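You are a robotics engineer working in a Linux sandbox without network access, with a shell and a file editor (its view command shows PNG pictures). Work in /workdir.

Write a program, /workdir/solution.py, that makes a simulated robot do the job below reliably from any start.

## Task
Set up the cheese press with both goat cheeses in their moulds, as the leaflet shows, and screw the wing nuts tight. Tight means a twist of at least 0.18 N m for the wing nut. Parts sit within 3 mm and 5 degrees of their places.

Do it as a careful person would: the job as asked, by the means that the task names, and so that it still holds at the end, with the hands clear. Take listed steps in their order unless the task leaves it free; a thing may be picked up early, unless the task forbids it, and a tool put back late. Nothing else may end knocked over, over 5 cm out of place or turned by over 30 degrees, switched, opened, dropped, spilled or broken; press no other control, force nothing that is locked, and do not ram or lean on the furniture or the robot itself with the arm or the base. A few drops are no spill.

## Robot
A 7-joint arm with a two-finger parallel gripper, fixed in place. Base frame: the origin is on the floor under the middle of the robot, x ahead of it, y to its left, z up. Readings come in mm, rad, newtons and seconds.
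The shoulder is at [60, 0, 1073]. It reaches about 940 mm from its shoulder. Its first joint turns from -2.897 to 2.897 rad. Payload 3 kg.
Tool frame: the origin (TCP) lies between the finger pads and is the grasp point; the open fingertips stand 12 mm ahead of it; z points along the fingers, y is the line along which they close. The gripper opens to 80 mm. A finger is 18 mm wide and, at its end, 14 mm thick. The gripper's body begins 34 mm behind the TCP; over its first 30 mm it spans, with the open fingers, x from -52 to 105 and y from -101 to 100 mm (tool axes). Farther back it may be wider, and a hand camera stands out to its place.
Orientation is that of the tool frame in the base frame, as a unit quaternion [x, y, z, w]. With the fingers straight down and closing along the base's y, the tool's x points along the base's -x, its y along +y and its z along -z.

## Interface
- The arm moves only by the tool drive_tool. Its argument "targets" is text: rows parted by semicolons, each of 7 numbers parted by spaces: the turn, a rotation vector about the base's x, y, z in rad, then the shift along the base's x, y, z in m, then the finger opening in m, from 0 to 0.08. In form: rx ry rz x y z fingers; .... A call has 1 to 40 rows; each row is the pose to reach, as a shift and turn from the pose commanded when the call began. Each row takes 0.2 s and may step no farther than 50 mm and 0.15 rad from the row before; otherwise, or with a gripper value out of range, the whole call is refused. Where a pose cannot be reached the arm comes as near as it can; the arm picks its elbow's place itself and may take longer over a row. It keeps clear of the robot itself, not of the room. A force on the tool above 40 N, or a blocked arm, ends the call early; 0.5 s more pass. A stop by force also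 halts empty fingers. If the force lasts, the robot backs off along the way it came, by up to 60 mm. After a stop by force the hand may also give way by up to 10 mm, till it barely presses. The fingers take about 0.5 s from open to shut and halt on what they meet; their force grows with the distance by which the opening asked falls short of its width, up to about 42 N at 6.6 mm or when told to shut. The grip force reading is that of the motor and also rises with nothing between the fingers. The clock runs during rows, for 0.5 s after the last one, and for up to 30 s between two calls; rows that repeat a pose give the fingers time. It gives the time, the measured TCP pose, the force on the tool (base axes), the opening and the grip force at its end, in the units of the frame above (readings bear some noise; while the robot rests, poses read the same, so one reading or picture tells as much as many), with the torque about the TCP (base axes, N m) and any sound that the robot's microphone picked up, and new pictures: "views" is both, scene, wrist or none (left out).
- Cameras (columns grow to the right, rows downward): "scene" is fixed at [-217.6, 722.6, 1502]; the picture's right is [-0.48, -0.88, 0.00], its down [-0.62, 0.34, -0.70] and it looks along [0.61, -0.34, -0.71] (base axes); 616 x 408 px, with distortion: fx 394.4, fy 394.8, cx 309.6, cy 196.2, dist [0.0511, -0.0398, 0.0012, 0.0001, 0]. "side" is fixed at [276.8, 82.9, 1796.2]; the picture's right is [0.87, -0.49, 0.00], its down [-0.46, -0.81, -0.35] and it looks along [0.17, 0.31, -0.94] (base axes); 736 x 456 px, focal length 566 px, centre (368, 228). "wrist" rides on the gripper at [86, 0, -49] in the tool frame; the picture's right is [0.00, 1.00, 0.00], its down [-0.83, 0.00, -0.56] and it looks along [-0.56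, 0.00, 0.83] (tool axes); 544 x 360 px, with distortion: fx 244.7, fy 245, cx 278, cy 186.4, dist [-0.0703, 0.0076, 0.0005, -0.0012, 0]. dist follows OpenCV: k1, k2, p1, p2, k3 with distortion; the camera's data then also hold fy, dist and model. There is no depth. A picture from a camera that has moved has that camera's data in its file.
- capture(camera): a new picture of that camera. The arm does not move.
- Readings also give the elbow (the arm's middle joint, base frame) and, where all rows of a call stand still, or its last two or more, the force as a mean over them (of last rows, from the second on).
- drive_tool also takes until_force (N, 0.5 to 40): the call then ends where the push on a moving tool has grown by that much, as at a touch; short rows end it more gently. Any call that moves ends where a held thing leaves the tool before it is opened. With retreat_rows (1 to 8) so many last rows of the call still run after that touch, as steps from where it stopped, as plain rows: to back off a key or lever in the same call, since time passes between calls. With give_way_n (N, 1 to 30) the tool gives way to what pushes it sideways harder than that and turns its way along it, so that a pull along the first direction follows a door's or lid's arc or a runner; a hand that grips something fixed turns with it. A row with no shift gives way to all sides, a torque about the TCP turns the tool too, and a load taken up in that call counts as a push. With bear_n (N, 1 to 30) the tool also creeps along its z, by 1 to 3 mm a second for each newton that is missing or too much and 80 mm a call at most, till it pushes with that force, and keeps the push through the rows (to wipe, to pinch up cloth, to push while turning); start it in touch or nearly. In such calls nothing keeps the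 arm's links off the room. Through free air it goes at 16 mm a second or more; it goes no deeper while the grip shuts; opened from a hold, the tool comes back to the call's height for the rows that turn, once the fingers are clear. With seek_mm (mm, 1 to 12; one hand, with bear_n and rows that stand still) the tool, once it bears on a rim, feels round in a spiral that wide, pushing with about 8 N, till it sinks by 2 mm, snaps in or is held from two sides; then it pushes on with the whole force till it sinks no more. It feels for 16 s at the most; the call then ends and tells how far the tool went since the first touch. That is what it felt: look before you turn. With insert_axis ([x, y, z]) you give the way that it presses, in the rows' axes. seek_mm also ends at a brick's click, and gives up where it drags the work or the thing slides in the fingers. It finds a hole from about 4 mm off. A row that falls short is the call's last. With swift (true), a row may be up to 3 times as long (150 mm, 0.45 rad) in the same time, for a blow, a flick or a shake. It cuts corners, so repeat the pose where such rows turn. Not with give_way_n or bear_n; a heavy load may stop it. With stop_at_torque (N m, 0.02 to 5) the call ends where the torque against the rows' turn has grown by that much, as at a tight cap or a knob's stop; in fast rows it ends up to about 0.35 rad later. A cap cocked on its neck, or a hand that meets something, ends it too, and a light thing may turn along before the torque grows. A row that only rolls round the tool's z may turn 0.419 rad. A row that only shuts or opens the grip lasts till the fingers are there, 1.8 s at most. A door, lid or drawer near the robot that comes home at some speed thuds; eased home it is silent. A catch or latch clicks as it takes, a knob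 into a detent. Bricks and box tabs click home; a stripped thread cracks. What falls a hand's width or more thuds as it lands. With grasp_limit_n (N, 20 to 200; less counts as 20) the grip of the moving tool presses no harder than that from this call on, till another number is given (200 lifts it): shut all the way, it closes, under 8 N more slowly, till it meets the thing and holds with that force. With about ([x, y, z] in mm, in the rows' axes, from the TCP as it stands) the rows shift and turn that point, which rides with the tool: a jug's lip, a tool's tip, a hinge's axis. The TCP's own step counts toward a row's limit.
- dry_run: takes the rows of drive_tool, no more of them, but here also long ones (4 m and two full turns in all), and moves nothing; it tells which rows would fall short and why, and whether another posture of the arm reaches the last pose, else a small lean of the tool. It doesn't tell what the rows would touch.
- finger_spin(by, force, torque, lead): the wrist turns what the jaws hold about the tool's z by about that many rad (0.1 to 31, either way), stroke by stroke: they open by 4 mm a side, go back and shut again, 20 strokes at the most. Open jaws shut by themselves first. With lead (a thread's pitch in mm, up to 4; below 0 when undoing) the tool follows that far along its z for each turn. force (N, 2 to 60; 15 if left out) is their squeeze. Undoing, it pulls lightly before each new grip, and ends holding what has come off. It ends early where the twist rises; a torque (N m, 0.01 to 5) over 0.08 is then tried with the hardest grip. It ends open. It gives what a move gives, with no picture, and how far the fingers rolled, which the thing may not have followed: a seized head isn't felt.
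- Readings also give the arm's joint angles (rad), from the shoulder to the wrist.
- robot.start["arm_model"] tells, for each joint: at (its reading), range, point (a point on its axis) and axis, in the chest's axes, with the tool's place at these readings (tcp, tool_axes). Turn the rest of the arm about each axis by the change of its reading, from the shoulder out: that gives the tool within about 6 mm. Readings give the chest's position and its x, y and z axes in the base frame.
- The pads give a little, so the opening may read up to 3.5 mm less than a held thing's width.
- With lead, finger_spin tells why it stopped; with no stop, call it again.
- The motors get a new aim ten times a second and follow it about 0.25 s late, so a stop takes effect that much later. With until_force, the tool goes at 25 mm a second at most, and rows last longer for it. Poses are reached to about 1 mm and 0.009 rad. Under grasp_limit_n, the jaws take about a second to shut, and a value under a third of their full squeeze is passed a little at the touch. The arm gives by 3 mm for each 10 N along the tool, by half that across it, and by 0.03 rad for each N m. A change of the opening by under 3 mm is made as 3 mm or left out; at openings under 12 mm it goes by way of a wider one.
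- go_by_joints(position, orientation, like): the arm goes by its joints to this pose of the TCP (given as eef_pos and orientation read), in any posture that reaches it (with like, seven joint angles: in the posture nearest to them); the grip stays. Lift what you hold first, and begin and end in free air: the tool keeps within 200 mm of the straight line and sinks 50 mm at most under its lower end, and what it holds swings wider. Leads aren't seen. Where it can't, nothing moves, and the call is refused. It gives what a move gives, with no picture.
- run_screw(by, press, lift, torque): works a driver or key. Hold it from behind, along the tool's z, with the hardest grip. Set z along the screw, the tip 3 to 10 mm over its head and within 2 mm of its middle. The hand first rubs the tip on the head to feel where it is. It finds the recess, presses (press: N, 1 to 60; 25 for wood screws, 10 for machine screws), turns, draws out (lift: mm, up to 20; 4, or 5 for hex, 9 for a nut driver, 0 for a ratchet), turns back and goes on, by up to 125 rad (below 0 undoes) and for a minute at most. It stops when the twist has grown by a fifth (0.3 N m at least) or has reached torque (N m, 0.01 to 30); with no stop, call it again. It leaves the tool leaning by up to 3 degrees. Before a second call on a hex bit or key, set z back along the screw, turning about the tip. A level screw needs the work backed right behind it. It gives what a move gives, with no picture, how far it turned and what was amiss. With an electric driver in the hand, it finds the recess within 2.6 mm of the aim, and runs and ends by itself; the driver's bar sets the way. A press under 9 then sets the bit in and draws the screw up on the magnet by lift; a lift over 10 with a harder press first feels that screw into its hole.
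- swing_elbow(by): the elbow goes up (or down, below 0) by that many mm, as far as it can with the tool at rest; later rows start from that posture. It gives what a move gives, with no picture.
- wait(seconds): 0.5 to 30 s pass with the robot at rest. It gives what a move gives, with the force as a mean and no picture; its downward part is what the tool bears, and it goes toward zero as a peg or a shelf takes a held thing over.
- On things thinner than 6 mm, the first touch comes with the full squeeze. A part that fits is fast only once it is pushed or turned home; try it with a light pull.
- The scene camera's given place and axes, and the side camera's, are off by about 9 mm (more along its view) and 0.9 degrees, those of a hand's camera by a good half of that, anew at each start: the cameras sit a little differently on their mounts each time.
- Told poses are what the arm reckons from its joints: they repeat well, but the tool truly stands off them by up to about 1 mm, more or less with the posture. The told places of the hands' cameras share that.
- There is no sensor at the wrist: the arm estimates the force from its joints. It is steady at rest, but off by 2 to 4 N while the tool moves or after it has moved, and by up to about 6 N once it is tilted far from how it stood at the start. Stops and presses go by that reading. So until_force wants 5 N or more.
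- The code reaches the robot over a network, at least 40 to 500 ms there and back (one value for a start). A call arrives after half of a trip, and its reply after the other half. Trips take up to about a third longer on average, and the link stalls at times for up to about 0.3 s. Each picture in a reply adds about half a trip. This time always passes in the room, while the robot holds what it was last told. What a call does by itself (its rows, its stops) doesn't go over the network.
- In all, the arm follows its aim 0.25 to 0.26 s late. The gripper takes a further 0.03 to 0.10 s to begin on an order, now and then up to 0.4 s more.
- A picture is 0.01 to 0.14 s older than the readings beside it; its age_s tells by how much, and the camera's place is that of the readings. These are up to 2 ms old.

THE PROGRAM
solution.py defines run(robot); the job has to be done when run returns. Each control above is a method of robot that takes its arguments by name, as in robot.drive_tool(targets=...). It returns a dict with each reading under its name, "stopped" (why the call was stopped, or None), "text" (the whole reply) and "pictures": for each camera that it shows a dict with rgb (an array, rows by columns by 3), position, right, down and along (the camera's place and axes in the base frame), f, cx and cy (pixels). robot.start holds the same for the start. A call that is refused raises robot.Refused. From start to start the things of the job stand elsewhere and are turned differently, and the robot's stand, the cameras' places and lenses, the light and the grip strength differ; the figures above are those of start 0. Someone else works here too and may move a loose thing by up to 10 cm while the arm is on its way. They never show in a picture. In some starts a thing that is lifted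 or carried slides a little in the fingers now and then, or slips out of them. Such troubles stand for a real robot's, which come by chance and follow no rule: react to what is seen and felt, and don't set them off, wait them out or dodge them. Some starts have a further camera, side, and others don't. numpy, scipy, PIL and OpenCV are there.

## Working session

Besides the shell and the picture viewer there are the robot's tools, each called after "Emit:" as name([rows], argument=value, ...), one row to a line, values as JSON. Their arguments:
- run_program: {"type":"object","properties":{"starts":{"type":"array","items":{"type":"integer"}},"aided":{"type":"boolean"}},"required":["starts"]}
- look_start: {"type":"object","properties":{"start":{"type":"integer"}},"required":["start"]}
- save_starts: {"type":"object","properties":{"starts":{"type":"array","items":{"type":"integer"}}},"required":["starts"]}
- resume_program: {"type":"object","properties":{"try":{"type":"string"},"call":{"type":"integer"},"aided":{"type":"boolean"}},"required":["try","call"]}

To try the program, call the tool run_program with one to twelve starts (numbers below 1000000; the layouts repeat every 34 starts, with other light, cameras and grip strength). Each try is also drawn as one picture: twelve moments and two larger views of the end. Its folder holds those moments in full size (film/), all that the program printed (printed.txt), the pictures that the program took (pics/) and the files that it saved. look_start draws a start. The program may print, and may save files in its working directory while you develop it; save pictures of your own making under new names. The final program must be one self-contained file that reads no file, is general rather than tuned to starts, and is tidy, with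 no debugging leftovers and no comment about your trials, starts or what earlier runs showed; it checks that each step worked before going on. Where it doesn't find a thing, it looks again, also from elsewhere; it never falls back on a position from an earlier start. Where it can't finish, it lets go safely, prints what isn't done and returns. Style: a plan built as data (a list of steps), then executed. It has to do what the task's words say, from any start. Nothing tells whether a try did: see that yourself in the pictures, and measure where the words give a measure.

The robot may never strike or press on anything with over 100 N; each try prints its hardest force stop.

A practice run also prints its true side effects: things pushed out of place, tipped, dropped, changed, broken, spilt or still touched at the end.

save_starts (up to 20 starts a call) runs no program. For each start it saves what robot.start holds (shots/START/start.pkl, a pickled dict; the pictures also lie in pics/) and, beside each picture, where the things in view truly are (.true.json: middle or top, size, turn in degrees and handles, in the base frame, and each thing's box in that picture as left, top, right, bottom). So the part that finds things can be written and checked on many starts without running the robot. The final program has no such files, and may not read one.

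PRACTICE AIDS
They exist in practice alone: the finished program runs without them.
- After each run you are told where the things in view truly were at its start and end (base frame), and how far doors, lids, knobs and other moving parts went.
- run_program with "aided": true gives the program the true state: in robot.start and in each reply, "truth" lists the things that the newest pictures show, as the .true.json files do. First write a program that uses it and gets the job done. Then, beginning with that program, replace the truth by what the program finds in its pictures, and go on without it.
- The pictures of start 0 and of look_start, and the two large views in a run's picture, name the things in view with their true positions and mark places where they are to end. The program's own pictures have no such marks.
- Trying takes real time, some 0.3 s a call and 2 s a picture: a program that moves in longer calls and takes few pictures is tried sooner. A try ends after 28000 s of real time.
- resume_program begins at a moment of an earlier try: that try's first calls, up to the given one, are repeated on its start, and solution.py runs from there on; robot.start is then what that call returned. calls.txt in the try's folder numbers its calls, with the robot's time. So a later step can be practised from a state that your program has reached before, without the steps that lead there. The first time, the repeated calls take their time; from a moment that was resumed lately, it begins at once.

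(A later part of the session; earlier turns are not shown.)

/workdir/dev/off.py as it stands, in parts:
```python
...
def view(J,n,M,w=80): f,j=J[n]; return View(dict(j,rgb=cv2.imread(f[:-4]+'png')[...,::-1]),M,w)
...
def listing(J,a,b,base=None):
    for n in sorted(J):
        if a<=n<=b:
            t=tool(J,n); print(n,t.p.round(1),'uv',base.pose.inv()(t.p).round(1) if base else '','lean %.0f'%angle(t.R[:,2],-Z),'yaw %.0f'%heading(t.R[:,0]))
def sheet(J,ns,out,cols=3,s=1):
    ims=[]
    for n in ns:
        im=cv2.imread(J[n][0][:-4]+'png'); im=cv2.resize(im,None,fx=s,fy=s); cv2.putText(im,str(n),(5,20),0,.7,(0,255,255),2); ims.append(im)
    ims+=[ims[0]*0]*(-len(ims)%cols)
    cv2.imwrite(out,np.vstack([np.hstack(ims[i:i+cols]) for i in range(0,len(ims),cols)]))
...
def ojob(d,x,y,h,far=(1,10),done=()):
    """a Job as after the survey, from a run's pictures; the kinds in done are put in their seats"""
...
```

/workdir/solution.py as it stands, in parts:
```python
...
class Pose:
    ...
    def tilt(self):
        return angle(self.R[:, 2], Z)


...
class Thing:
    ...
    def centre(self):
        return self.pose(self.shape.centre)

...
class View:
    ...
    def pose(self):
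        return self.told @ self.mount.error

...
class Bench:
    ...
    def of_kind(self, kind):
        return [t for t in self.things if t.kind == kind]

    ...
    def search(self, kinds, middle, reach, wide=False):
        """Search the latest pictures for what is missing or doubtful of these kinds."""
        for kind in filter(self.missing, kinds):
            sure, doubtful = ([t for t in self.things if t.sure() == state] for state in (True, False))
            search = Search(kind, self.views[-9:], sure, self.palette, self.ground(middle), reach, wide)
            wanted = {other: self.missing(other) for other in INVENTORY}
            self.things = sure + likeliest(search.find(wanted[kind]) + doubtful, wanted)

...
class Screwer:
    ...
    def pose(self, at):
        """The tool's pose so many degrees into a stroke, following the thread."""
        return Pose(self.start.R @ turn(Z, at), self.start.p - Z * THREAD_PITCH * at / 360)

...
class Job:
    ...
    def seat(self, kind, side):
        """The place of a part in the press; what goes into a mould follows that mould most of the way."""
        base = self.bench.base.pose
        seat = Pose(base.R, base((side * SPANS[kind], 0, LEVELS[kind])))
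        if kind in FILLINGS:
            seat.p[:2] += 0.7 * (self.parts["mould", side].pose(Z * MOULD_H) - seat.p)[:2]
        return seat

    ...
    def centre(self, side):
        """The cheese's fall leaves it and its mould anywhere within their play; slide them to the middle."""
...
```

Emit:
run_program(starts=[257,258,226,227,228,229,230,231,232,233,234,235])

```text
start 257: the program ran to its end; ended at 1195 s after 384 calls; force stops 0; side effects: none; picture: runs/066_start257/film.png
truly, at the start (base frame, mm): cheese press base middle [561.0, 363.0, 802.0], turned -41.0 degrees; whey pan middle [326.0, 471.0, 757.0], turned -62.0 degrees; cheese mould middle [354.0, 622.0, 775.0], turned -99.0 degrees; fresh goat cheese middle [669.0, 188.0, 765.0], turned -45.0 degrees; wooden follower middle [776.0, 235.0, 768.0], turned -21.0 degrees; cheese mould middle [467.0, 534.0, 775.0], turned 98.0 degrees; fresh goat cheese middle [733.0, 124.0, 765.0], turned -45.0 degrees; wooden follower middle [872.0, 175.0, 765.0], turned -69.0 degrees; pressure bar middle [465.0, 661.0, 763.0], turned -41.0 degrees; wing nut middle [825.0, 127.0, 749.0], turned 114.0 degrees; wing nut middle [909.0, 239.0, 749.0], turned -27.0 degrees
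truly, at the end (base frame, mm): cheese press base middle [560.0, 363.0, 802.0], turned -41.0 degrees; whey pan middle [560.0, 364.0, 764.0], turned -41.0 degrees; cheese mould middle [592.0, 336.0, 786.0], turned 20.0 degrees; fresh goat cheese middle [527.0, 391.0, 780.0], turned -27.0 degrees; wooden follower middle [529.0, 390.0, 817.0], turned -23.0 degrees; cheese mould middle [529.0, 391.0, 786.0], turned 21.0 degrees; fresh goat cheese middle [592.0, 336.0, 780.0], turned 166.0 degrees; wooden follower middle [592.0, 335.0, 817.0], turned -69.0 degrees; pressure bar middle [561.0, 364.0, 844.0], turned -41.0 degrees; wing nut middle [483.0, 429.0, 863.0], turned 49.0 degrees; wing nut middle [638.0, 297.0, 863.0], turned -101.0 degrees; cheese press leaflet middle [778.0, 578.0, 873.0], turned -45.0 degrees; curd board middle [756.0, 216.0, 744.0], turned -45.0 degrees; mould board middle [374.0, 600.0, 748.0], turned -46.0 degrees
Moving the nut to where it can be taken.
Looking for the nut again.
Moving the nut to where it can be taken.
Looking for the nut again.
The nut took a twist of 0.52 N m.
The nut took a twist of 0.42 N m.
The press is set up and both nuts are tight.

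start 258: the program ran to its end; ended at 1223 s after 423 calls; force stops 1, the hardest at 40 N; side effects: none; picture: runs/066_start258/film.png
truly, at the start (base frame, mm): cheese press base middle [600.0, -25.0, 802.0], turned -90.0 degrees; whey pan middle [501.0, 206.0, 756.0], turned 176.0 degrees; cheese mould middle [659.0, 310.0, 775.0], turned -90.0 degrees; fresh goat cheese middle [556.0, -240.0, 765.0], turned -90.0 degrees; wooden follower middle [748.0, -172.0, 764.0], turned -177.0 degrees; cheese mould middle [663.0, 219.0, 775.0], turned -26.0 degrees; fresh goat cheese middle [625.0, -368.0, 765.0], turned 139.0 degrees; wooden follower middle [675.0, -268.0, 768.0], turned 92.0 degrees; pressure bar middle [777.0, 331.0, 754.0], turned 112.0 degrees; wing nut middle [619.0, -187.0, 756.0], turned 120.0 degrees; wing nut middle [710.0, -352.0, 757.0], turned -60.0 degrees; curd board middle [631.0, -285.0, 744.0], turned -90.0 degrees
truly, at the end (base frame, mm): cheese press base middle [600.0, -25.0, 802.0], turned -90.0 degrees; whey pan middle [600.0, -25.0, 764.0], turned -90.0 degrees; cheese mould middle [600.0, 17.0, 786.0], turned 115.0 degrees; fresh goat cheese middle [601.0, 16.0, 780.0], turned 147.0 degrees; wooden follower middle [600.0, -68.0, 817.0], turned -105.0 degrees; cheese mould middle [600.0, -68.0, 786.0], turned 44.0 degrees; fresh goat cheese middle [600.0, -67.0, 780.0], turned -148.0 degrees; wooden follower middle [600.0, 16.0, 817.0], turned -37.0 degrees; pressure bar middle [600.0, -25.0, 844.0], turned -90.0 degrees; wing nut middle [599.0, 77.0, 864.0], turned 113.0 degrees; wing nut middle [600.0, -127.0, 862.0], turned 28.0 degrees; cheese press leaflet middle [895.0, -25.0, 873.0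], turned -90.0 degrees; mould board middle [641.0, 255.0, 748.0], turned -90.0 degrees; curd board middle [629.0, -285.0, 744.0], turned -90.0 degrees
Trying to stand the left mould in the pan: the hand was stopped on its way (stopped in row 10: the held thing left the tool; the commanded pose is now the measured one).
Looking for the mould again.
Trying to set a wing nut on the left rod: the hand was stopped on its way (stopped in row 14: the held thing left the tool; the commanded pose is now the measured one).
Looking for the nut again.
Trying to set a wing nut on the left rod: the hand was stopped on its way (stopped in row 4: the held thing left the tool; the commanded pose is now the measured one).
Looking for the nut again.
Trying to set a wing nut on the right rod: the fingers closed to 65 mm on the nut, not to 45 mm.
The nut took a twist of 0.51 N m.
The nut took a twist of 0.42 N m.
The press is set up and both nuts are tight.

start 226: the program did not end by itself; ended at 572 s after 166 calls; force stops 0; side effects: none; picture: runs/066_start226/film.png
truly, at the start (base frame, mm): cheese press base middle [550.0, 7.0, 802.0], turned -94.0 degrees; whey pan middle [503.0, 266.0, 757.0], turned 96.0 degrees; cheese mould middle [612.0, 445.0, 774.0], turned -5.0 degrees; fresh goat cheese middle [579.0, -297.0, 765.0], turned -1.0 degrees; wooden follower middle [589.0, -190.0, 768.0], turned -90.0 degrees; cheese mould middle [612.0, 197.0, 775.0], turned -28.0 degrees; fresh goat cheese middle [506.0, -280.0, 765.0], turned -90.0 degrees; wooden follower middle [657.0, -341.0, 765.0], turned -137.0 degrees; pressure bar middle [686.0, 305.0, 763.0], turned -90.0 degrees; wing nut middle [692.0, -191.0, 757.0], turned 105.0 degrees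; wing nut middle [707.0, -270.0, 749.0], turned 8.0 degrees; curd board middle [581.0, -235.0, 744.0], turned -90.0 degrees
truly, at the end (base frame, mm): cheese press base middle [550.0, 7.0, 802.0], turned -94.0 degrees; whey pan middle [549.0, 6.0, 764.0], turned 86.0 degrees; cheese mould middle [546.0, -35.0, 786.0], turned 104.0 degrees; fresh goat cheese middle [547.0, -36.0, 780.0], turned 15.0 degrees; wooden follower middle [552.0, 48.0, 817.0], turned -107.0 degrees; cheese mould middle [552.0, 49.0, 786.0], turned -89.0 degrees; fresh goat cheese middle [553.0, 49.0, 780.0], turned 92.0 degrees; wooden follower middle [630.0, -2.0, 758.0], turned -171.0 degrees; pressure bar middle [686.0, 305.0, 763.0], turned -90.0 degrees; wing nut middle [693.0, -194.0, 757.0], turned 105.0 degrees; wing nut middle [707.0, -270.0, 749.0], turned 8.0 degrees; curd board middle [581.0, -235.0, 744.0], turned -90.0 degrees; cheese press leaflet middle [857.0, 37.0, 873.0], turned -90.0 degrees
Trying to stand the right mould in the pan: the hand was stopped on its way (stopped in row 5: the held thing left the tool; the commanded pose is now the measured one).
Looking for the mould again.
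Looking for the follower again.
Trying to put a follower on the right cheese: the hand was stopped on its way (stopped in row 13: the held thing left the tool; the commanded pose is now the measured one).
Looking for the follower again.

start 227: the program ran to its end; ended at 916 s after 336 calls; force stops 0; side effects: none; picture: runs/066_start227/film.png
truly, at the start (base frame, mm): cheese press base middle [533.0, 119.0, 802.0], turned -94.0 degrees; whey pan middle [486.0, 508.0, 757.0], turned 71.0 degrees; cheese mould middle [509.0, 336.0, 775.0], turned 43.0 degrees; fresh goat cheese middle [663.0, -174.0, 765.0], turned -2.0 degrees; wooden follower middle [670.0, -243.0, 765.0], turned -80.0 degrees; cheese mould middle [617.0, 339.0, 775.0], turned 165.0 degrees; fresh goat cheese middle [506.0, -180.0, 765.0], turned -90.0 degrees; wooden follower middle [599.0, -206.0, 768.0], turned 171.0 degrees; pressure bar middle [686.0, 405.0, 763.0], turned -90.0 degrees; wing nut middle [698.0, -28.0, 749.0], turned -34.0 degrees; wing nut middle [574.0, -44.0, 757.0], turned 1.0 degrees; curd board middle [581.0, -135.0, 744.0], turned -90.0 degrees
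truly, at the end (base frame, mm): cheese press base middle [533.0, 119.0, 802.0], turned -94.0 degrees; whey pan middle [533.0, 119.0, 764.0], turned 86.0 degrees; cheese mould middle [536.0, 161.0, 786.0], turned -20.0 degrees; fresh goat cheese middle [531.0, 77.0, 780.0], turned 153.0 degrees; wooden follower middle [532.0, 77.0, 817.0], turned -35.0 degrees; cheese mould middle [531.0, 77.0, 786.0], turned -99.0 degrees; fresh goat cheese middle [537.0, 160.0, 780.0], turned -59.0 degrees; wooden follower middle [536.0, 161.0, 817.0], turned -161.0 degrees; pressure bar middle [534.0, 119.0, 844.0], turned -94.0 degrees; wing nut middle [526.0, 17.0, 862.0], turned -98.0 degrees; wing nut middle [540.0, 221.0, 863.0], turned -12.0 degrees; cheese press leaflet middle [858.0, 164.0, 873.0], turned -91.0 degrees; mould board middle [591.0, 405.0, 748.0], turned -90.0 degrees; curd board middle [581.0, -135.0, 744.0], turned -90.0 degrees
Looking for the mould again.
Trying to put a cheese into the right mould: the hand was stopped on its way (stopped in row 8: the held thing left the tool; the commanded pose is now the measured one).
Looking for the cheese again.
The nut took a twist of 0.53 N m.
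The nut took a twist of 0.45 N m.
The press is set up and both nuts are tight.

start 228: the program ran to its end; ended at 1130 s after 369 calls; force stops 0; side effects: none; picture: runs/066_start228/film.png
truly, at the start (base frame, mm): cheese press base middle [532.0, -84.0, 802.0], turned -86.0 degrees; whey pan middle [460.0, 140.0, 756.0], turned -97.0 degrees; cheese mould middle [533.0, 289.0, 775.0], turned 36.0 degrees; fresh goat cheese middle [689.0, -252.0, 765.0], turned -86.0 degrees; wooden follower middle [596.0, -263.0, 768.0], turned 84.0 degrees; cheese mould middle [565.0, 125.0, 775.0], turned -140.0 degrees; fresh goat cheese middle [517.0, -394.0, 765.0], turned -87.0 degrees; wooden follower middle [605.0, -432.0, 768.0], turned 150.0 degrees; pressure bar middle [686.0, 205.0, 763.0], turned -90.0 degrees; wing nut middle [609.0, -342.0, 757.0], turned 1.0 degrees; wing nut middle [525.0, -461.0, 752.0], turned -165.0 degrees; mould board middle [591.0, 205.0, 748.0], turned -90.0 degrees
truly, at the end (base frame, mm): cheese press base middle [531.0, -84.0, 802.0], turned -87.0 degrees; whey pan middle [532.0, -84.0, 764.0], turned 93.0 degrees; cheese mould middle [535.0, -126.0, 786.0], turned 57.0 degrees; fresh goat cheese middle [534.0, -125.0, 780.0], turned 32.0 degrees; wooden follower middle [529.0, -42.0, 817.0], turned 105.0 degrees; cheese mould middle [530.0, -42.0, 786.0], turned -142.0 degrees; fresh goat cheese middle [530.0, -42.0, 780.0], turned -109.0 degrees; wooden follower middle [536.0, -125.0, 817.0], turned -117.0 degrees; pressure bar middle [532.0, -83.0, 844.0], turned -86.0 degrees; wing nut middle [537.0, -186.0, 862.0], turned -126.0 degrees; wing nut middle [525.0, 18.0, 863.0], turned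 -88.0 degrees; cheese press leaflet middle [847.0, -90.0, 873.0], turned -88.0 degrees; mould board middle [591.0, 205.0, 748.0], turned -90.0 degrees; curd board middle [589.0, -345.0, 744.0], turned -87.0 degrees
Trying to centre the left mould and its cheese: there is no clear way for the hand.
Trying to put a follower on the right cheese: the hand was stopped on its way (stopped in row 15: the held thing left the tool; the commanded pose is now the measured one).
Looking for the follower again.
Trying to set a wing nut on the left rod: the hand was stopped on its way (stopped in row 4: the held thing left the tool; the commanded pose is now the measured one).
Looking for the nut again.
The nut took a twist of 0.49 N m.
The nut took a twist of 0.45 N m.
The press is set up and both nuts are tight.

start 229: the program ran to its end; ended at 1082 s after 347 calls; force stops 0; side effects: none; picture: runs/066_start229/film.png
truly, at the start (base frame, mm): cheese press base middle [582.0, 16.0, 802.0], turned -93.0 degrees; whey pan middle [561.0, 305.0, 757.0], turned -90.0 degrees; cheese mould middle [671.0, 403.0, 775.0], turned 8.0 degrees; fresh goat cheese middle [556.0, -190.0, 765.0], turned -90.0 degrees; wooden follower middle [638.0, -204.0, 768.0], turned -19.0 degrees; cheese mould middle [659.0, 250.0, 775.0], turned -90.0 degrees; fresh goat cheese middle [556.0, -280.0, 765.0], turned -90.0 degrees; wooden follower middle [639.0, -280.0, 768.0], turned -90.0 degrees; pressure bar middle [734.0, 236.0, 763.0], turned 92.0 degrees; wing nut middle [720.0, -126.0, 749.0], turned -129.0 degrees; wing nut middle [701.0, -233.0, 757.0], turned -89.0 degrees; mould board middle [641.0, 305.0, 748.0], turned -90.0 degrees
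truly, at the end (base frame, mm): cheese press base middle [578.0, 14.0, 802.0], turned -92.0 degrees; whey pan middle [579.0, 15.0, 764.0], turned -92.0 degrees; cheese mould middle [577.0, -27.0, 786.0], turned 78.0 degrees; fresh goat cheese middle [581.0, 55.0, 780.0], turned -83.0 degrees; wooden follower middle [581.0, 55.0, 817.0], turned 135.0 degrees; cheese mould middle [581.0, 56.0, 786.0], turned 143.0 degrees; fresh goat cheese middle [576.0, -27.0, 780.0], turned -92.0 degrees; wooden follower middle [577.0, -26.0, 817.0], turned 112.0 degrees; pressure bar middle [579.0, 13.0, 844.0], turned 88.0 degrees; wing nut middle [574.0, -88.0, 863.0], turned -71.0 degrees; wing nut middle [582.0, 116.0, 863.0], turned -29.0 degrees; cheese press leaflet middle [902.0, 33.0, 873.0], turned -86.0 degrees; mould board middle [641.0, 305.0, 748.0], turned -90.0 degrees; curd board middle [631.0, -235.0, 744.0], turned -90.0 degrees
Looking for the mould again.
Trying to set a wing nut on the left rod: the fingers closed to 0 mm on the nut, not to 15 mm.
Looking for the nut again.
The nut stuck 3 mm above its place.
The nut took a twist of 0.47 N m.
The nut took a twist of 0.46 N m.
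The press is set up and both nuts are tight.

start 230: the program ran to its end; ended at 1001 s after 340 calls; force stops 0; side effects: none; picture: runs/066_start230/film.png
truly, at the start (base frame, mm): cheese press base middle [481.0, 444.0, 802.0], turned -38.0 degrees; whey pan middle [173.0, 626.0, 757.0], turned -108.0 degrees; cheese mould middle [458.0, 637.0, 775.0], turned -45.0 degrees; fresh goat cheese middle [598.0, 259.0, 765.0], turned -45.0 degrees; wooden follower middle [789.0, 357.0, 765.0], turned 150.0 degrees; cheese mould middle [272.0, 726.0, 775.0], turned -124.0 degrees; fresh goat cheese middle [662.0, 195.0, 765.0], turned -45.0 degrees; wooden follower middle [720.0, 254.0, 768.0], turned -45.0 degrees; pressure bar middle [349.0, 758.0, 763.0], turned 137.0 degrees; wing nut middle [667.0, 395.0, 757.0], turned -167.0 degrees; wing nut middle [807.0, 252.0, 749.0], turned -54.0 degrees; mould board middle [308.0, 669.0, 748.0], turned -45.0 degrees
truly, at the end (base frame, mm): cheese press base middle [481.0, 444.0, 802.0], turned -39.0 degrees; whey pan middle [481.0, 445.0, 764.0], turned -38.0 degrees; cheese mould middle [448.0, 471.0, 786.0], turned -143.0 degrees; fresh goat cheese middle [448.0, 472.0, 780.0], turned -33.0 degrees; wooden follower middle [514.0, 419.0, 817.0], turned 125.0 degrees; cheese mould middle [514.0, 418.0, 786.0], turned -51.0 degrees; fresh goat cheese middle [513.0, 417.0, 780.0], turned 120.0 degrees; wooden follower middle [448.0, 471.0, 817.0], turned -17.0 degrees; pressure bar middle [482.0, 445.0, 844.0], turned 141.0 degrees; wing nut middle [401.0, 508.0, 863.0], turned -9.0 degrees; wing nut middle [561.0, 381.0, 863.0], turned -56.0 degrees; cheese press leaflet middle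 [686.0, 656.0, 873.0], turned -43.0 degrees; mould board middle [308.0, 669.0, 748.0], turned -45.0 degrees; curd board middle [683.0, 281.0, 744.0], turned -45.0 degrees
The nut took a twist of 0.42 N m.
The nut took a twist of 0.50 N m.
The press is set up and both nuts are tight.

start 231: the program ran to its end; ended at 1071 s after 350 calls; force stops 0; side effects: none; picture: runs/066_start231/film.png
truly, at the start (base frame, mm): cheese press base middle [588.0, -135.0, 802.0], turned -87.0 degrees; whey pan middle [571.0, 200.0, 757.0], turned 92.0 degrees; cheese mould middle [659.0, 210.0, 775.0], turned -90.0 degrees; fresh goat cheese middle [556.0, -340.0, 765.0], turned -90.0 degrees; wooden follower middle [716.0, -298.0, 768.0], turned -48.0 degrees; cheese mould middle [499.0, 63.0, 772.0], turned -153.0 degrees; fresh goat cheese middle [556.0, -430.0, 765.0], turned -90.0 degrees; wooden follower middle [647.0, -497.0, 765.0], turned 98.0 degrees; pressure bar middle [736.0, 155.0, 763.0], turned -90.0 degrees; wing nut middle [765.0, -371.0, 749.0], turned 19.0 degrees; wing nut middle [738.0, -456.0, 757.0], turned -163.0 degrees; curd board middle [631.0, -385.0, 744.0], turned -90.0 degrees
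truly, at the end (base frame, mm): cheese press base middle [588.0, -135.0, 802.0], turned -87.0 degrees; whey pan middle [588.0, -135.0, 764.0], turned -86.0 degrees; cheese mould middle [591.0, -178.0, 786.0], turned -58.0 degrees; fresh goat cheese middle [586.0, -93.0, 780.0], turned 109.0 degrees; wooden follower middle [586.0, -94.0, 817.0], turned -51.0 degrees; cheese mould middle [586.0, -93.0, 786.0], turned 164.0 degrees; fresh goat cheese middle [592.0, -178.0, 780.0], turned -72.0 degrees; wooden follower middle [591.0, -178.0, 817.0], turned -87.0 degrees; pressure bar middle [589.0, -136.0, 844.0], turned 93.0 degrees; wing nut middle [582.0, -34.0, 863.0], turned -9.0 degrees; wing nut middle [594.0, -237.0, 862.0], turned -173.0 degrees; cheese press leaflet middle [890.0, -37.0, 873.0], turned -88.0 degrees; curd board middle [631.0, -385.0, 744.0], turned -90.0 degrees; mould board middle [641.0, 155.0, 748.0], turned -90.0 degrees
Moving the pan to where it can be taken.
The nut took a twist of 0.42 N m.
The nut took a twist of 0.44 N m.
The press is set up and both nuts are tight.

start 232: the program ran to its end; ended at 978 s after 330 calls; force stops 0; side effects: none; picture: runs/066_start232/film.png
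truly, at the start (base frame, mm): cheese press base middle [601.0, -171.0, 802.0], turned -92.0 degrees; whey pan middle [532.0, 109.0, 757.0], turned 76.0 degrees; cheese mould middle [679.0, 246.0, 773.0], turned 4.0 degrees; fresh goat cheese middle [627.0, -451.0, 765.0], turned 51.0 degrees; wooden follower middle [626.0, -357.0, 768.0], turned 160.0 degrees; cheese mould middle [659.0, 50.0, 775.0], turned -90.0 degrees; fresh goat cheese middle [556.0, -480.0, 765.0], turned -90.0 degrees; wooden follower middle [753.0, -354.0, 767.0], turned -105.0 degrees; pressure bar middle [736.0, 105.0, 763.0], turned -90.0 degrees; wing nut middle [741.0, -416.0, 757.0], turned -159.0 degrees; wing nut middle [754.0, -540.0, 749.0], turned -124.0 degrees; mould board middle [641.0, 105.0, 748.0], turned -90.0 degrees
truly, at the end (base frame, mm): cheese press base middle [601.0, -171.0, 802.0], turned -92.0 degrees; whey pan middle [601.0, -172.0, 764.0], turned 88.0 degrees; cheese mould middle [600.0, -213.0, 786.0], turned -18.0 degrees; fresh goat cheese middle [601.0, -213.0, 780.0], turned 33.0 degrees; wooden follower middle [602.0, -128.0, 817.0], turned -20.0 degrees; cheese mould middle [603.0, -129.0, 786.0], turned 110.0 degrees; fresh goat cheese middle [604.0, -128.0, 780.0], turned -59.0 degrees; wooden follower middle [600.0, -212.0, 817.0], turned -153.0 degrees; pressure bar middle [602.0, -171.0, 844.0], turned -92.0 degrees; wing nut middle [605.0, -69.0, 863.0], turned -77.0 degrees; wing nut middle [597.0, -273.0, 863.0], turned -109.0 degrees; cheese press leaflet middle [904.0, -170.0, 873.0], turned -93.0 degrees; mould board middle [641.0, 105.0, 748.0], turned -90.0 degrees; curd board middle [631.0, -435.0, 744.0], turned -90.0 degrees
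The nut took a twist of 0.48 N m.
The nut took a twist of 0.44 N m.
The press is set up and both nuts are tight.

start 233: the program ran to its end; ended at 1252 s after 307 calls; force stops 0; side effects: none; picture: runs/066_start233/film.png
truly, at the start (base frame, mm): cheese press base middle [533.0, -83.0, 802.0], turned -88.0 degrees; whey pan middle [460.0, 162.0, 756.0], turned -128.0 degrees; cheese mould middle [602.0, 224.0, 775.0], turned -163.0 degrees; fresh goat cheese middle [589.0, -444.0, 762.0], turned -90.0 degrees; wooden follower middle [603.0, -254.0, 768.0], turned -106.0 degrees; cheese mould middle [677.0, 62.0, 773.0], turned -155.0 degrees; fresh goat cheese middle [453.0, -441.0, 761.0], turned 101.0 degrees; wooden follower middle [586.0, -340.0, 768.0], turned -145.0 degrees; pressure bar middle [587.0, 355.0, 747.0], turned -179.0 degrees; wing nut middle [704.0, -334.0, 749.0], turned -53.0 degrees; wing nut middle [705.0, -431.0, 749.0], turned -5.0 degrees; curd board middle [581.0, -335.0, 744.0], turned -90.0 degrees; cheese press leaflet middle [857.0, -93.0, 873.0], turned -89.0 degrees
truly, at the end (base frame, mm): cheese press base middle [533.0, -83.0, 802.0], turned -88.0 degrees; whey pan middle [534.0, -84.0, 764.0], turned -88.0 degrees; cheese mould middle [533.0, -42.0, 786.0], turned 131.0 degrees; fresh goat cheese middle [534.0, -125.0, 780.0], turned 110.0 degrees; wooden follower middle [534.0, -42.0, 817.0], turned -114.0 degrees; cheese mould middle [534.0, -125.0, 786.0], turned 35.0 degrees; fresh goat cheese middle [535.0, -42.0, 780.0], turned 178.0 degrees; wooden follower middle [535.0, -126.0, 817.0], turned 39.0 degrees; pressure bar middle [534.0, -83.0, 844.0], turned 92.0 degrees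; wing nut middle [751.0, 16.0, 751.0], turned -112.0 degrees; wing nut middle [598.0, -5.0, 758.0], turned 176.0 degrees; cheese press leaflet middle [858.0, -93.0, 873.0], turned -89.0 degrees; mould board middle [591.0, 205.0, 748.0], turned -90.0 degrees; curd board middle [580.0, -335.0, 744.0], turned -90.0 degrees
Looking for the follower again.
Trying to set a wing nut on the left rod: the hand was stopped on its way (stopped in row 20: the held thing left the tool; the commanded pose is now the measured one).
Looking for the nut again.
Trying to set a wing nut on the left rod: what looked like the nut is not it.
Looking for the nut again.
Looking for the nut again.
Trying to set a wing nut on the left rod: the nut lies where the fingers can't take it.
Trying to set a wing nut on the left rod: the fingers closed to 0 mm on the nut, not to 44 mm.
Looking for the nut again.
Trying to set a wing nut on the left rod: the hand was stopped on its way (stopped in row 3: the held thing left the tool; the commanded pose is now the measured one).
Looking for the nut again.
Trying to set a wing nut on the left rod: the nut lies where the fingers can't take it.
Trying to set a wing nut on the left rod: the fingers closed to 4 mm on the nut, not to 45 mm.
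Moving the nut to where it can be taken.
Looking for the nut again.
Trying to set a wing nut on the left rod: what looked like the nut is not it.
Not done: set a wing nut on the left rod; set a wing nut on the right rod; run the left nut down to the bar; run the right nut down to the bar; tighten the right nut; tighten the left nut; check the finished press

start 234: the program ran to its end; ended at 1145 s after 372 calls; force stops 0; side effects: none; picture: runs/066_start234/film.png
truly, at the start (base frame, mm): cheese press base middle [607.0, -86.0, 802.0], turned -81.0 degrees; whey pan middle [512.0, 161.0, 756.0], turned 86.0 degrees; cheese mould middle [612.0, 225.0, 775.0], turned 123.0 degrees; fresh goat cheese middle [556.0, -290.0, 765.0], turned -90.0 degrees; wooden follower middle [727.0, -222.0, 764.0], turned -110.0 degrees; cheese mould middle [622.0, 351.0, 773.0], turned -104.0 degrees; fresh goat cheese middle [566.0, -445.0, 762.0], turned 6.0 degrees; wooden follower middle [628.0, -408.0, 768.0], turned -180.0 degrees; pressure bar middle [736.0, 205.0, 763.0], turned -90.0 degrees; wing nut middle [764.0, -406.0, 748.0], turned 54.0 degrees; wing nut middle [651.0, -344.0, 757.0], turned 0.0 degrees; curd board middle [631.0, -335.0, 744.0], turned -90.0 degrees
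truly, at the end (base frame, mm): cheese press base middle [606.0, -87.0, 802.0], turned -81.0 degrees; whey pan middle [607.0, -86.0, 764.0], turned 99.0 degrees; cheese mould middle [600.0, -45.0, 786.0], turned 104.0 degrees; fresh goat cheese middle [601.0, -44.0, 780.0], turned -152.0 degrees; wooden follower middle [600.0, -44.0, 817.0], turned 175.0 degrees; cheese mould middle [613.0, -127.0, 786.0], turned -83.0 degrees; fresh goat cheese middle [612.0, -127.0, 780.0], turned -135.0 degrees; wooden follower middle [613.0, -128.0, 816.0], turned 53.0 degrees; pressure bar middle [606.0, -87.0, 843.0], turned -81.0 degrees; wing nut middle [623.0, -187.0, 862.0], turned 40.0 degrees; wing nut middle [590.0, 14.0, 863.0], turned -77.0 degrees; cheese press leaflet middle [891.0, -88.0, 873.0], turned -91.0 degrees; curd board middle [635.0, -338.0, 744.0], turned -90.0 degrees; mould board middle [641.0, 205.0, 748.0], turned -90.0 degrees
Trying to put a follower on the left cheese: the hand was stopped on its way (stopped in row 7: the held thing left the tool; the commanded pose is now the measured one).
Looking for the follower again.
Trying to put a follower on the left cheese: the follower is not where it was.
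Looking for the follower again.
The bar stuck 7 mm above its place.
The nut took a twist of 0.48 N m.
The nut took a twist of 0.47 N m.
The press is set up and both nuts are tight.

start 235: the program ran to its end; ended at 1010 s after 304 calls; force stops 0; side effects: none; picture: runs/066_start235/film.png
truly, at the start (base frame, mm): cheese press base middle [553.0, -128.0, 802.0], turned -88.0 degrees; whey pan middle [511.0, 262.0, 757.0], turned 78.0 degrees; cheese mould middle [609.0, 210.0, 775.0], turned -90.0 degrees; fresh goat cheese middle [506.0, -340.0, 765.0], turned -90.0 degrees; wooden follower middle [589.0, -340.0, 768.0], turned -90.0 degrees; cheese mould middle [474.0, 103.0, 775.0], turned 73.0 degrees; fresh goat cheese middle [506.0, -430.0, 765.0], turned -90.0 degrees; wooden follower middle [585.0, -444.0, 768.0], turned -131.0 degrees; pressure bar middle [690.0, 184.0, 763.0], turned 86.0 degrees; wing nut middle [650.0, -315.0, 757.0], turned 166.0 degrees; wing nut middle [675.0, -368.0, 757.0], turned 57.0 degrees; curd board middle [581.0, -385.0, 744.0], turned -90.0 degrees; mould board middle [591.0, 155.0, 748.0], turned -90.0 degrees; cheese press leaflet middle [855.0, -89.0, 873.0], turned -94.0 degrees
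truly, at the end (base frame, mm): cheese press base middle [553.0, -127.0, 802.0], turned -88.0 degrees; whey pan middle [554.0, -127.0, 764.0], turned -88.0 degrees; cheese mould middle [555.0, -169.0, 786.0], turned 28.0 degrees; fresh goat cheese middle [552.0, -84.0, 780.0], turned -55.0 degrees; wooden follower middle [553.0, -85.0, 817.0], turned 79.0 degrees; cheese mould middle [553.0, -85.0, 786.0], turned -180.0 degrees; fresh goat cheese middle [554.0, -168.0, 780.0], turned -65.0 degrees; wooden follower middle [555.0, -170.0, 817.0], turned 31.0 degrees; pressure bar middle [554.0, -127.0, 844.0], turned 92.0 degrees; wing nut middle [549.0, -26.0, 863.0], turned -68.0 degrees; wing nut middle [556.0, -229.0, 863.0], turned -120.0 degrees; mould board middle [591.0, 155.0, 748.0], turned -90.0 degrees; cheese press leaflet middle [855.0, -89.0, 873.0], turned -94.0 degrees; curd board middle [581.0, -385.0, 744.0], turned -90.0 degrees
The nut took a twist of 0.45 N m.
The nut took a twist of 0.47 N m.
The press is set up and both nuts are tight.
```

```bash
cd /workdir; cmp solution.py tmp/solution_066.py; cat runs/066_start226/printed.txt | tail -5; tail -12 runs/066_start226/calls.txt | tr '\n' ';'; ls -la --time-style=full-iso runs/066_start226/pics | tail -8; ls -la --time-style=full-iso runs/066_start226; free -m; cat /sys/fs/cgroup/memory.max /sys/fs/cgroup/memory.events /sys/fs/cgroup/memory.peak 2>/dev/null
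```

```text
Trying to stand the right mould in the pan: the hand was stopped on its way (stopped in row 5: the held thing left the tool; the commanded pose is now the measured one).
Looking for the mould again.
Looking for the follower again.
Trying to put a follower on the right cheese: the hand was stopped on its way (stopped in row 13: the held thing left the tool; the commanded pose is now the measured one).
Looking for the follower again.
155 481.4 s drive_tool;156 485.9 s drive_tool;157 489.3 s drive_tool;158 525.7 s drive_tool;159 528.8 s drive_tool;160 533.4 s drive_tool;161 558.4 s drive_tool;162 560.4 s swing_elbow;163 560.7 s capture;164 563.9 s drive_tool;165 568.5 s drive_tool;166 571.8 s drive_tool;-rw-r--r-- 1 agent agent    274 1970-01-01 00:00:00.000000000 +0000 201_wrist.json
-rw-r--r-- 1 agent agent 285252 1970-01-01 00:00:00.000000000 +0000 201_wrist.png
-rw-r--r-- 1 agent agent    275 1970-01-01 00:00:00.000000000 +0000 202_wrist.json
-rw-r--r-- 1 agent agent 290081 1970-01-01 00:00:00.000000000 +0000 202_wrist.png
-rw-r--r-- 1 agent agent    275 1970-01-01 00:00:00.000000000 +0000 203_wrist.json
-rw-r--r-- 1 agent agent 305380 1970-01-01 00:00:00.000000000 +0000 203_wrist.png
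-rw-r--r-- 1 agent agent    275 1970-01-01 00:00:00.000000000 +0000 204_wrist.json
-rw-r--r-- 1 agent agent 298237 1970-01-01 00:00:00.000000000 +0000 204_wrist.png
total 1872
drwxr-xr-x   4 agent agent    4096 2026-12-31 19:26:53.476830547 +0000 .
drwxr-xr-x 227 agent agent   12288 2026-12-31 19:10:29.176874751 +0000 ..
-rw-r--r--   1 agent agent    3670 1970-01-01 00:00:00.000000000 +0000 calls.txt
drwxr-xr-x   2 agent agent    4096 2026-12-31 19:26:52.328830599 +0000 film
-rw-r--r--   1 agent agent 1767134 1970-01-01 00:00:00.000000000 +0000 film.png
drwxr-xr-x   2 agent agent   12288 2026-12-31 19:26:35.620831349 +0000 pics
-rw-r--r--   1 agent agent     436 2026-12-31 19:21:29.496845097 +0000 printed.txt
-rw-r--r--   1 agent agent  105058 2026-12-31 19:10:00.034094705 +0000 solution.py
               total        used        free      shared  buff/cache   available
Mem:            3984         336        3695          13         153        3648
Swap:              0           0           0
```

Emit:
save_starts(starts=[226,233,258])

```text
shots/226: start.pkl, pics/000_scene.true.json, pics/000_wrist.true.json, pics/000_side.true.json
shots/233: start.pkl, pics/000_scene.true.json, pics/000_wrist.true.json, pics/000_side.true.json
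shots/258: start.pkl, pics/000_scene.true.json, pics/000_wrist.true.json, pics/000_side.true.json
```

```bash
cd /workdir && cat src/d_find.py
```

```text
# ---------------------------------------------------------------- finding things

class Palette:
    """The colours of the materials, as mean and spread of the tint, taken relative to the green of the base."""
    TINTS = {
        "table": ((0.71, 0.213, 0.22), (0.07, 0.02, 0.2)),
        "base": ((0.02, 0.0, 0.0), (0.16, 0.07, 0.4)),
        "board": ((0.03, 0.223, 0.0), (0.06, 0.02, 0.25)),
        "leaflet": ((0.29, 0.227, 0.6), (0.06, 0.025, 0.22)),
        "pan": ((0.235, 0.243, 0.2), (0.055, 0.02, 0.35)),
        "mould": ((0.165, 0.235, 0.4), (0.055, 0.02, 0.4)),
        "cheese": ((0.39, 0.206, 0.68), (0.085, 0.022, 0.27)),
        "follower": ((0.78, 0.221, 0.4), (0.1, 0.02, 0.24)),
        "bar": ((0.87, 0.246, 0.05), (0.09, 0.022, 0.24)),
        "nut": ((1.25, 0.04, 0.0), (0.3, 0.09, 0.5)),
    }

    def __init__(self):
        self.green, self.tints = np.array([-0.28, -0.245, 4.67]), dict(self.TINTS)

    def adapt(self, base, views):
        """Take the light's colour from the base, and the table's colour from the strip before it."""
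        def tint(xs, ys, z):
            points = base.pose([(x, y, z) for x in np.linspace(*xs, 15) for y in np.linspace(*ys, 6)])
            return np.median(np.vstack([sample(v.tint, v.project(points[v.unobstructed(points)])) for v in views]), 0)
        self.green = tint((-80, 80), (-40, 40), BASE_H)
        self.tints["table"] = (tint((-250, 250), (-170, -100), 0) - self.green, self.TINTS["table"][1])

    def share(self, kind, tint):
        """How likely the tints are those of that kind of thing rather than of what it lies on."""
        def closeness(name):
            mean, spread = self.tints[name]
            return np.exp(-0.5 * np.square((tint - np.float32(self.green + mean)) / np.float32(spread)).sum(-1))
        material = kind.split()[-1]
        return closeness(material) / (sum(closeness(name) for name in {material, "table", "board"}) + 0.04)

    def match(self, thing, views, others):
        """The mean share of the thing's own colour over what the views show of it."""
        points = thing.pose(thing.shape.core)
        others = [o for o in others if o is not thing]
        tints = [sample(v.tint, v.project(points[v.unobstructed(points, others)])) for v in views]
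        shares = self.share(thing.kind, np.vstack(tints + [np.zeros((0, 3))]))
        return shares.mean() if len(shares) else 0.0


class Search:
    """Looks for one kind of thing within reach (along x and y) of a pose on the table.

    A wide search also looks on top of and among the other things, and for any attitude."""
    CELL = 3.0

    def __init__(self, kind, views, others, palette, middle, reach, wide=False):
        self.kind, self.views, self.others, self.palette, self.middle = kind, views, list(others), palette, middle
        cells = np.mgrid[-reach[0]:reach[0]:self.CELL, -reach[1]:reach[1]:self.CELL, :1]
        self.grid = np.moveaxis(cells, 0, -1)[:, :, 0]
        hiding = [other for other in others
                  if (other.kind in (kind, "leaflet") if wide else "board" not in other.kind or "board" in kind)]
        frees = [1.0 - view.cover(hiding) for view in views]
        self.votes = [np.float32(np.dstack([palette.share(kind, view.tint) * free, free]))
                      for view, free in zip(views, frees)]
        self.guesses = [self.anywhere] if wide else ([self.upright] * bool(KINDS[kind].sections)
                                                     + [self.tumbled] * bool(KINDS[kind].tumbles))

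    def overhead(self, z):
        """What the views agree on at that height: the share of the colour, and the edges' doubled direction."""
        total = np.zeros(self.grid.shape[:2] + (4,), np.float32)
        points = self.middle(self.grid + Z * z)
        for view, vote in zip(self.views, self.votes):
            uv = view.project(points)
            seen, shades = sample(vote, uv) * view.inside(uv)[..., None], sample(view.shades, uv)
            gx, gy = (cv2.Scharr(shades, cv2.CV_32F, *d, scale=1 / 32) for d in ((0, 1), (1, 0)))
            xx, yy, xy = (cv2.transform(a * b, np.ones((1, 3))) for a, b in ((gx, gx), (gy, gy), (gx, gy)))
            gain = seen[..., 1] / (xx + yy + 0.05 ** 2)
            total += np.dstack([seen, (xx - yy) * gain, 2 * xy * gain])
        return [total[..., i] / (total[..., 1] + 0.5) for i in (0, 2, 3)]

    def peaks(self, score, least):
        found = np.argwhere((score == cv2.dilate(score, np.ones((9, 9)))) & (score > max(least, 0.12 * score.max())))
        return sorted(map(tuple, found), key=lambda peak: -score[peak])[:6]

    def upright(self):
        """Groups of poses to start from, around the places where the shape's cross-sections match."""
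        kind = KINDS[self.kind]
        half = int(min(kind.shape.radius * 1.2 + 15, 230) / self.CELL)
        patch = np.moveaxis(np.mgrid[-half:half + 1, -half:half + 1, :1], 0, -1).reshape(-1, 3) * self.CELL
        scores = np.zeros((len(kind.levels), len(kind.yaws)) + self.grid.shape[:2], np.float32)
        for z in kind.sections:
            layers = [self.overhead(level + z) for level in kind.levels]
            section = np.float32(kind.shape.distance(patch + Z * z)).reshape(2 * half + 1, -1)
            for i, yaw in enumerate(kind.yaws):
                distance = cv2.warpAffine(section, cv2.getRotationMatrix2D((half, half), yaw, 1), section.shape,
                                          borderValue=99)
                nx, ny = np.gradient(distance.clip(None, 20), self.CELL)
                inside, ring = distance < self.CELL / 2, (distance > 4) & (distance < 14)
                band = np.exp(-0.5 * (distance / 2.5) ** 2)
                band /= (band * (nx * nx + ny * ny)).sum()
                filling = inside / inside.sum() - 0.5 * ring / ring.sum()
                kernels = filling, band * (nx * nx - ny * ny), band * 2 * nx * ny
                for j, layer in enumerate(layers):
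                    colour, a, b = (cv2.filter2D(image, -1, kernel, borderType=cv2.BORDER_CONSTANT)
                                    for image, kernel in zip(layer, kernels))
                    scores[j, i] += colour.clip(0) * (a + b + 0.03).clip(0)
        for x, y in self.peaks(scores.max((0, 1)), 0.01):
            j, i = np.unravel_index(scores[..., x, y].argmax(), scores.shape[:2])
            poses = [self.middle @ Pose(turn(Z, kind.yaws[i]), self.grid[x, y] + Z * level) for level in kind.levels]
            yield leanings(self.kind, poses.pop(j)) + poses, max(5, kind.shape.radius / 22)

    def tumbled(self):
        """Groups of poses to start from, as the thing may lie on level ground, around the patches of its colour."""
        shape = KINDS[self.kind].shape
        height = BOARD_H / 2 + 0.4 * shape.radius
        patches = cv2.GaussianBlur(self.overhead(height)[0], (0, 0), 0.45 * shape.radius / self.CELL)
        for peak in self.peaks(patches, 0.12):
            yield attitudes(self.kind, self.middle(self.grid[peak] + Z * height), KINDS[self.kind].tumbles), 9

    def anywhere(self):
        """Groups of poses to start from, in all attitudes, around the clouds of the thing's colour in space."""
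        shape, heights = KINDS[self.kind].shape, np.arange(6.0, 140, 6)
        shares = ndimage.gaussian_filter(np.stack([self.overhead(z)[0] for z in heights], -1), (1, 1, 0.5))
        points = self.middle(self.grid[:, :, None] + Z * heights[:, None])
        lit = shares > max(0.2, 0.55 * shares.max())
        for other in self.others:
            lit[lit] = other.shape.distance(other.pose.inv()(points[lit]), True) > 2
        clouds = ndimage.label(lit)[0]
        for label, _ in Counter(clouds[lit]).most_common(4):
            cloud = points[clouds == label]
            centre = np.average(cloud, 0, shares[clouds == label] ** 3)
            if KINDS[self.kind].tumbles:
                yield all_attitudes(self.kind, centre), 9
            else:
                along = np.linalg.svd(cloud - centre, full_matrices=False)[2][0]
                R = turn(Z, heading(along)) @ turn(Y, angle(along, Z) - 90)
                yield leanings(self.kind, Pose(R, centre - R @ shape.centre)), 12

    def find(self, count):
        """Up to so many things that the views bear out."""
        shape, found = KINDS[self.kind].shape, []
        for poses, reach in chain(*(guess() for guess in self.guesses)):
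            if all(np.linalg.norm(t.centre() - poses[0](shape.centre)) > 0.7 * shape.radius for t in found if t.sure()):
                thing = best_fit(self.kind, poses, self.views, self.others, self.palette, reach)
                if thing.quality > 0.3 and not thing.clashes(self.others):
                    found = likeliest(found + [thing], {self.kind: count})
            if len(found) == count and found[-1].sure():
                break
        return found


def likeliest(things, counts):
    """The best borne out of the things: none in another's room, and no more of a kind than counts allows."""
    kept = []
    for thing in sorted(things, key=lambda t: -t.quality):
        if sum(t.kind == thing.kind for t in kept) < counts[thing.kind] and not thing.clashes(kept):
            kept.append(thing)
    return kept


def leanings(kind, pose):
    """The pose, and others near it: slid along its length, leaning as on a board's edge, or rolled over."""
    length, width, height = KINDS[kind].shape.corners.max(0)
    top, middle = Pose(p=Z * height), Pose(p=Z * height / 2)
    slides = [Pose(p=X * k * length / 14) for k in (-3, -2, -1, 1, 2, 3) if length > 90]
    leans = [top @ Pose(turn(X, 220 * i / width) @ turn(Y, 260 * j / length)) @ top.inv()
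             for i in range(-2, 3) for j in range(-2, 3) if 0 < i * i + j * j < 8 and not KINDS[kind].flat]
    rolled = [pose.shifted(Z * rise) @ middle @ Pose(turn(X, roll)) @ middle.inv()
              for roll in range(45, 136, 15) for rise in (-8, 4, 12) if kind == "bar"]
    return [pose] + [pose @ change for change in slides + leans] + rolled


def attitudes(kind, centre, tilts, rolls=(0,)):
    """Poses of a thing with its middle there, at these tilts and rolls and all headings."""
    turns = [turn(Z, yaw) @ turn(X, tilt) @ turn(Z, roll) for tilt in tilts
             for yaw, roll in (product(range(0, 360, 30), rolls) if tilt % 180 else product(range(0, 180, 30), [0]))]
    return [Pose(R, centre - R @ KINDS[kind].shape.centre) for R in turns]


def all_attitudes(kind, centre):
    return attitudes(kind, centre, range(0, 181, 30), range(0, 180, 45 if kind == "nut" else 180))


def best_views(thing, views, count=5):
    """The views that show most of the thing, from nearest."""
    points = thing.pose(thing.shape.core)
    worth = [v.unobstructed(points).mean() / np.linalg.norm(v.pose().p - thing.centre()) for v in views]
    return [views[i] for i in np.argsort(worth)[::-1][:count] if worth[i] > 0.25 * max(worth)]


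def best_fit(kind, poses, views, others, palette, reach=5):
    """The thing, fitted from each of the poses, at the one whose edges and colour the views bear out best."""
    trials = [Thing(kind, pose) for pose in poses]
    views = best_views(trials[0], views)
    for reaches, keep in (((reach, 0.75 * reach, 3.5), 6), ((3.5, 3, 2, 1.4, 1, 1), 1)):
        for thing in trials:
            fit([thing], views, others, reaches)
            thing.quality = support(thing, views, others)[0] * min(1, palette.match(thing, views, others) / 0.5) ** 0.5
        trials = sorted(trials, key=lambda thing: -thing.quality)[:keep]
    best = trials[0]
    if kind in REVERSIBLE and best.pose.tilt() > 90:
        best.pose = best.reversed()
    return best
```

```bash
cd /workdir && export OMP_NUM_THREADS=1 OPENBLAS_NUM_THREADS=1; cat > tmp/a.py <<'E'
import sys,resource,time; sys.path.insert(0,'dev')
from off import *
rs=lambda:resource.getrusage(resource.RUSAGE_SELF).ru_maxrss//1024
job,J=ojob('066_start226',550,7,-94,done=('pan','mould','cheese'))
B=job.bench; print(rs())
listing(J,185,204,B.base)
f=B.of_kind('follower'); f[0].pose=job.seat('follower',-1); job.parts['follower',-1]=f[0]; B.things.remove(f[1])
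B.views=[view(J,n,job.hand.mount) for n in (202,203,204)]
c=np.array([600,-10,760.])
for wide in (False,True):
    t=time.time(); B.search(['follower'],c,[150+f[0].shape.radius]*2,wide); print(wide,time.time()-t,rs(),[(t.centre().round(),round(t.pose.tilt()),round(t.quality,2)) for t in B.of_kind('follower')])
sheet(J,[n for n in sorted(J) if n>=196][-6:],'tmp/s.png')
E
python3 tmp/a.py; for d in runs/066_start*; do echo $d $(stat -c %y $d/solution.py | cut -c12-19) $(stat -c %y $d/printed.txt | cut -c12-19) $(stat -c %y $d/film.png | cut -c12-19); done
```

```text
352
191 [ 586.6 -235.4  934.2] uv [238.4  52.6 194.3] lean 0 yaw -97
192 [ 532.6 -149.1  934.4] uv [156.1  -7.1 194.4] lean 0 yaw 162
193 [ 640.  -124.4  934.9] uv [124.   98.3 195. ] lean 20 yaw 101
194 [ 528.3 -156.5 1048.2] uv [163.7 -11.  308.3] lean 10 yaw -110
196 [ 426.5 -373.9 1048.5] uv [387.5 -97.7 308.5] lean 10 yaw -138
197 [ 603.7  110.1 1047.9] uv [-107.4   46.1  307.9] lean 10 yaw -82
198 [ 227.8  269.5 1055.1] uv [-240.9 -339.8  314.9] lean 10 yaw -169
201 [ 228.2  269.3 1055.6] uv [-240.8 -339.4  315.4] lean 10 yaw -169
202 [ 490.1  349.1 1054.9] uv [-338.1  -83.5  314.8] lean 10 yaw 179
203 [ 306.   -94.8 1062.6] uv [ 117.2 -237.   322.5] lean 10 yaw 107
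204 [ 543.  -195.8 1048.4] uv [201.9   6.4 308.4] lean 10 yaw 117
False 6.1680803298950195 352 [(array([553.,  48., 817.]), 0, np.float64(0.81)), (array([635.,   1., 763.]), 26, np.float64(0.41))]
True 5.332984685897827 551 [(array([553.,  48., 817.]), 0, np.float64(0.81)), (array([635.,   1., 763.]), 26, np.float64(0.41))]
runs/066_start226 19:10:00 19:21:29 00:00:00
runs/066_start227 19:09:59 19:35:20 00:00:00
runs/066_start228 19:10:21 19:39:30 00:00:00
runs/066_start229 19:10:28 19:38:10 00:00:00
runs/066_start230 19:09:53 19:36:25 00:00:00
runs/066_start231 19:09:33 19:37:46 00:00:00
runs/066_start232 19:09:32 19:35:18 00:00:00
runs/066_start233 19:10:29 19:43:46 00:00:00
runs/066_start234 19:09:33 19:39:27 00:00:00
runs/066_start235 19:09:34 19:36:34 00:00:00
runs/066_start257 19:09:58 19:40:45 00:00:00
runs/066_start258 19:10:26 19:41:45 00:00:00
```

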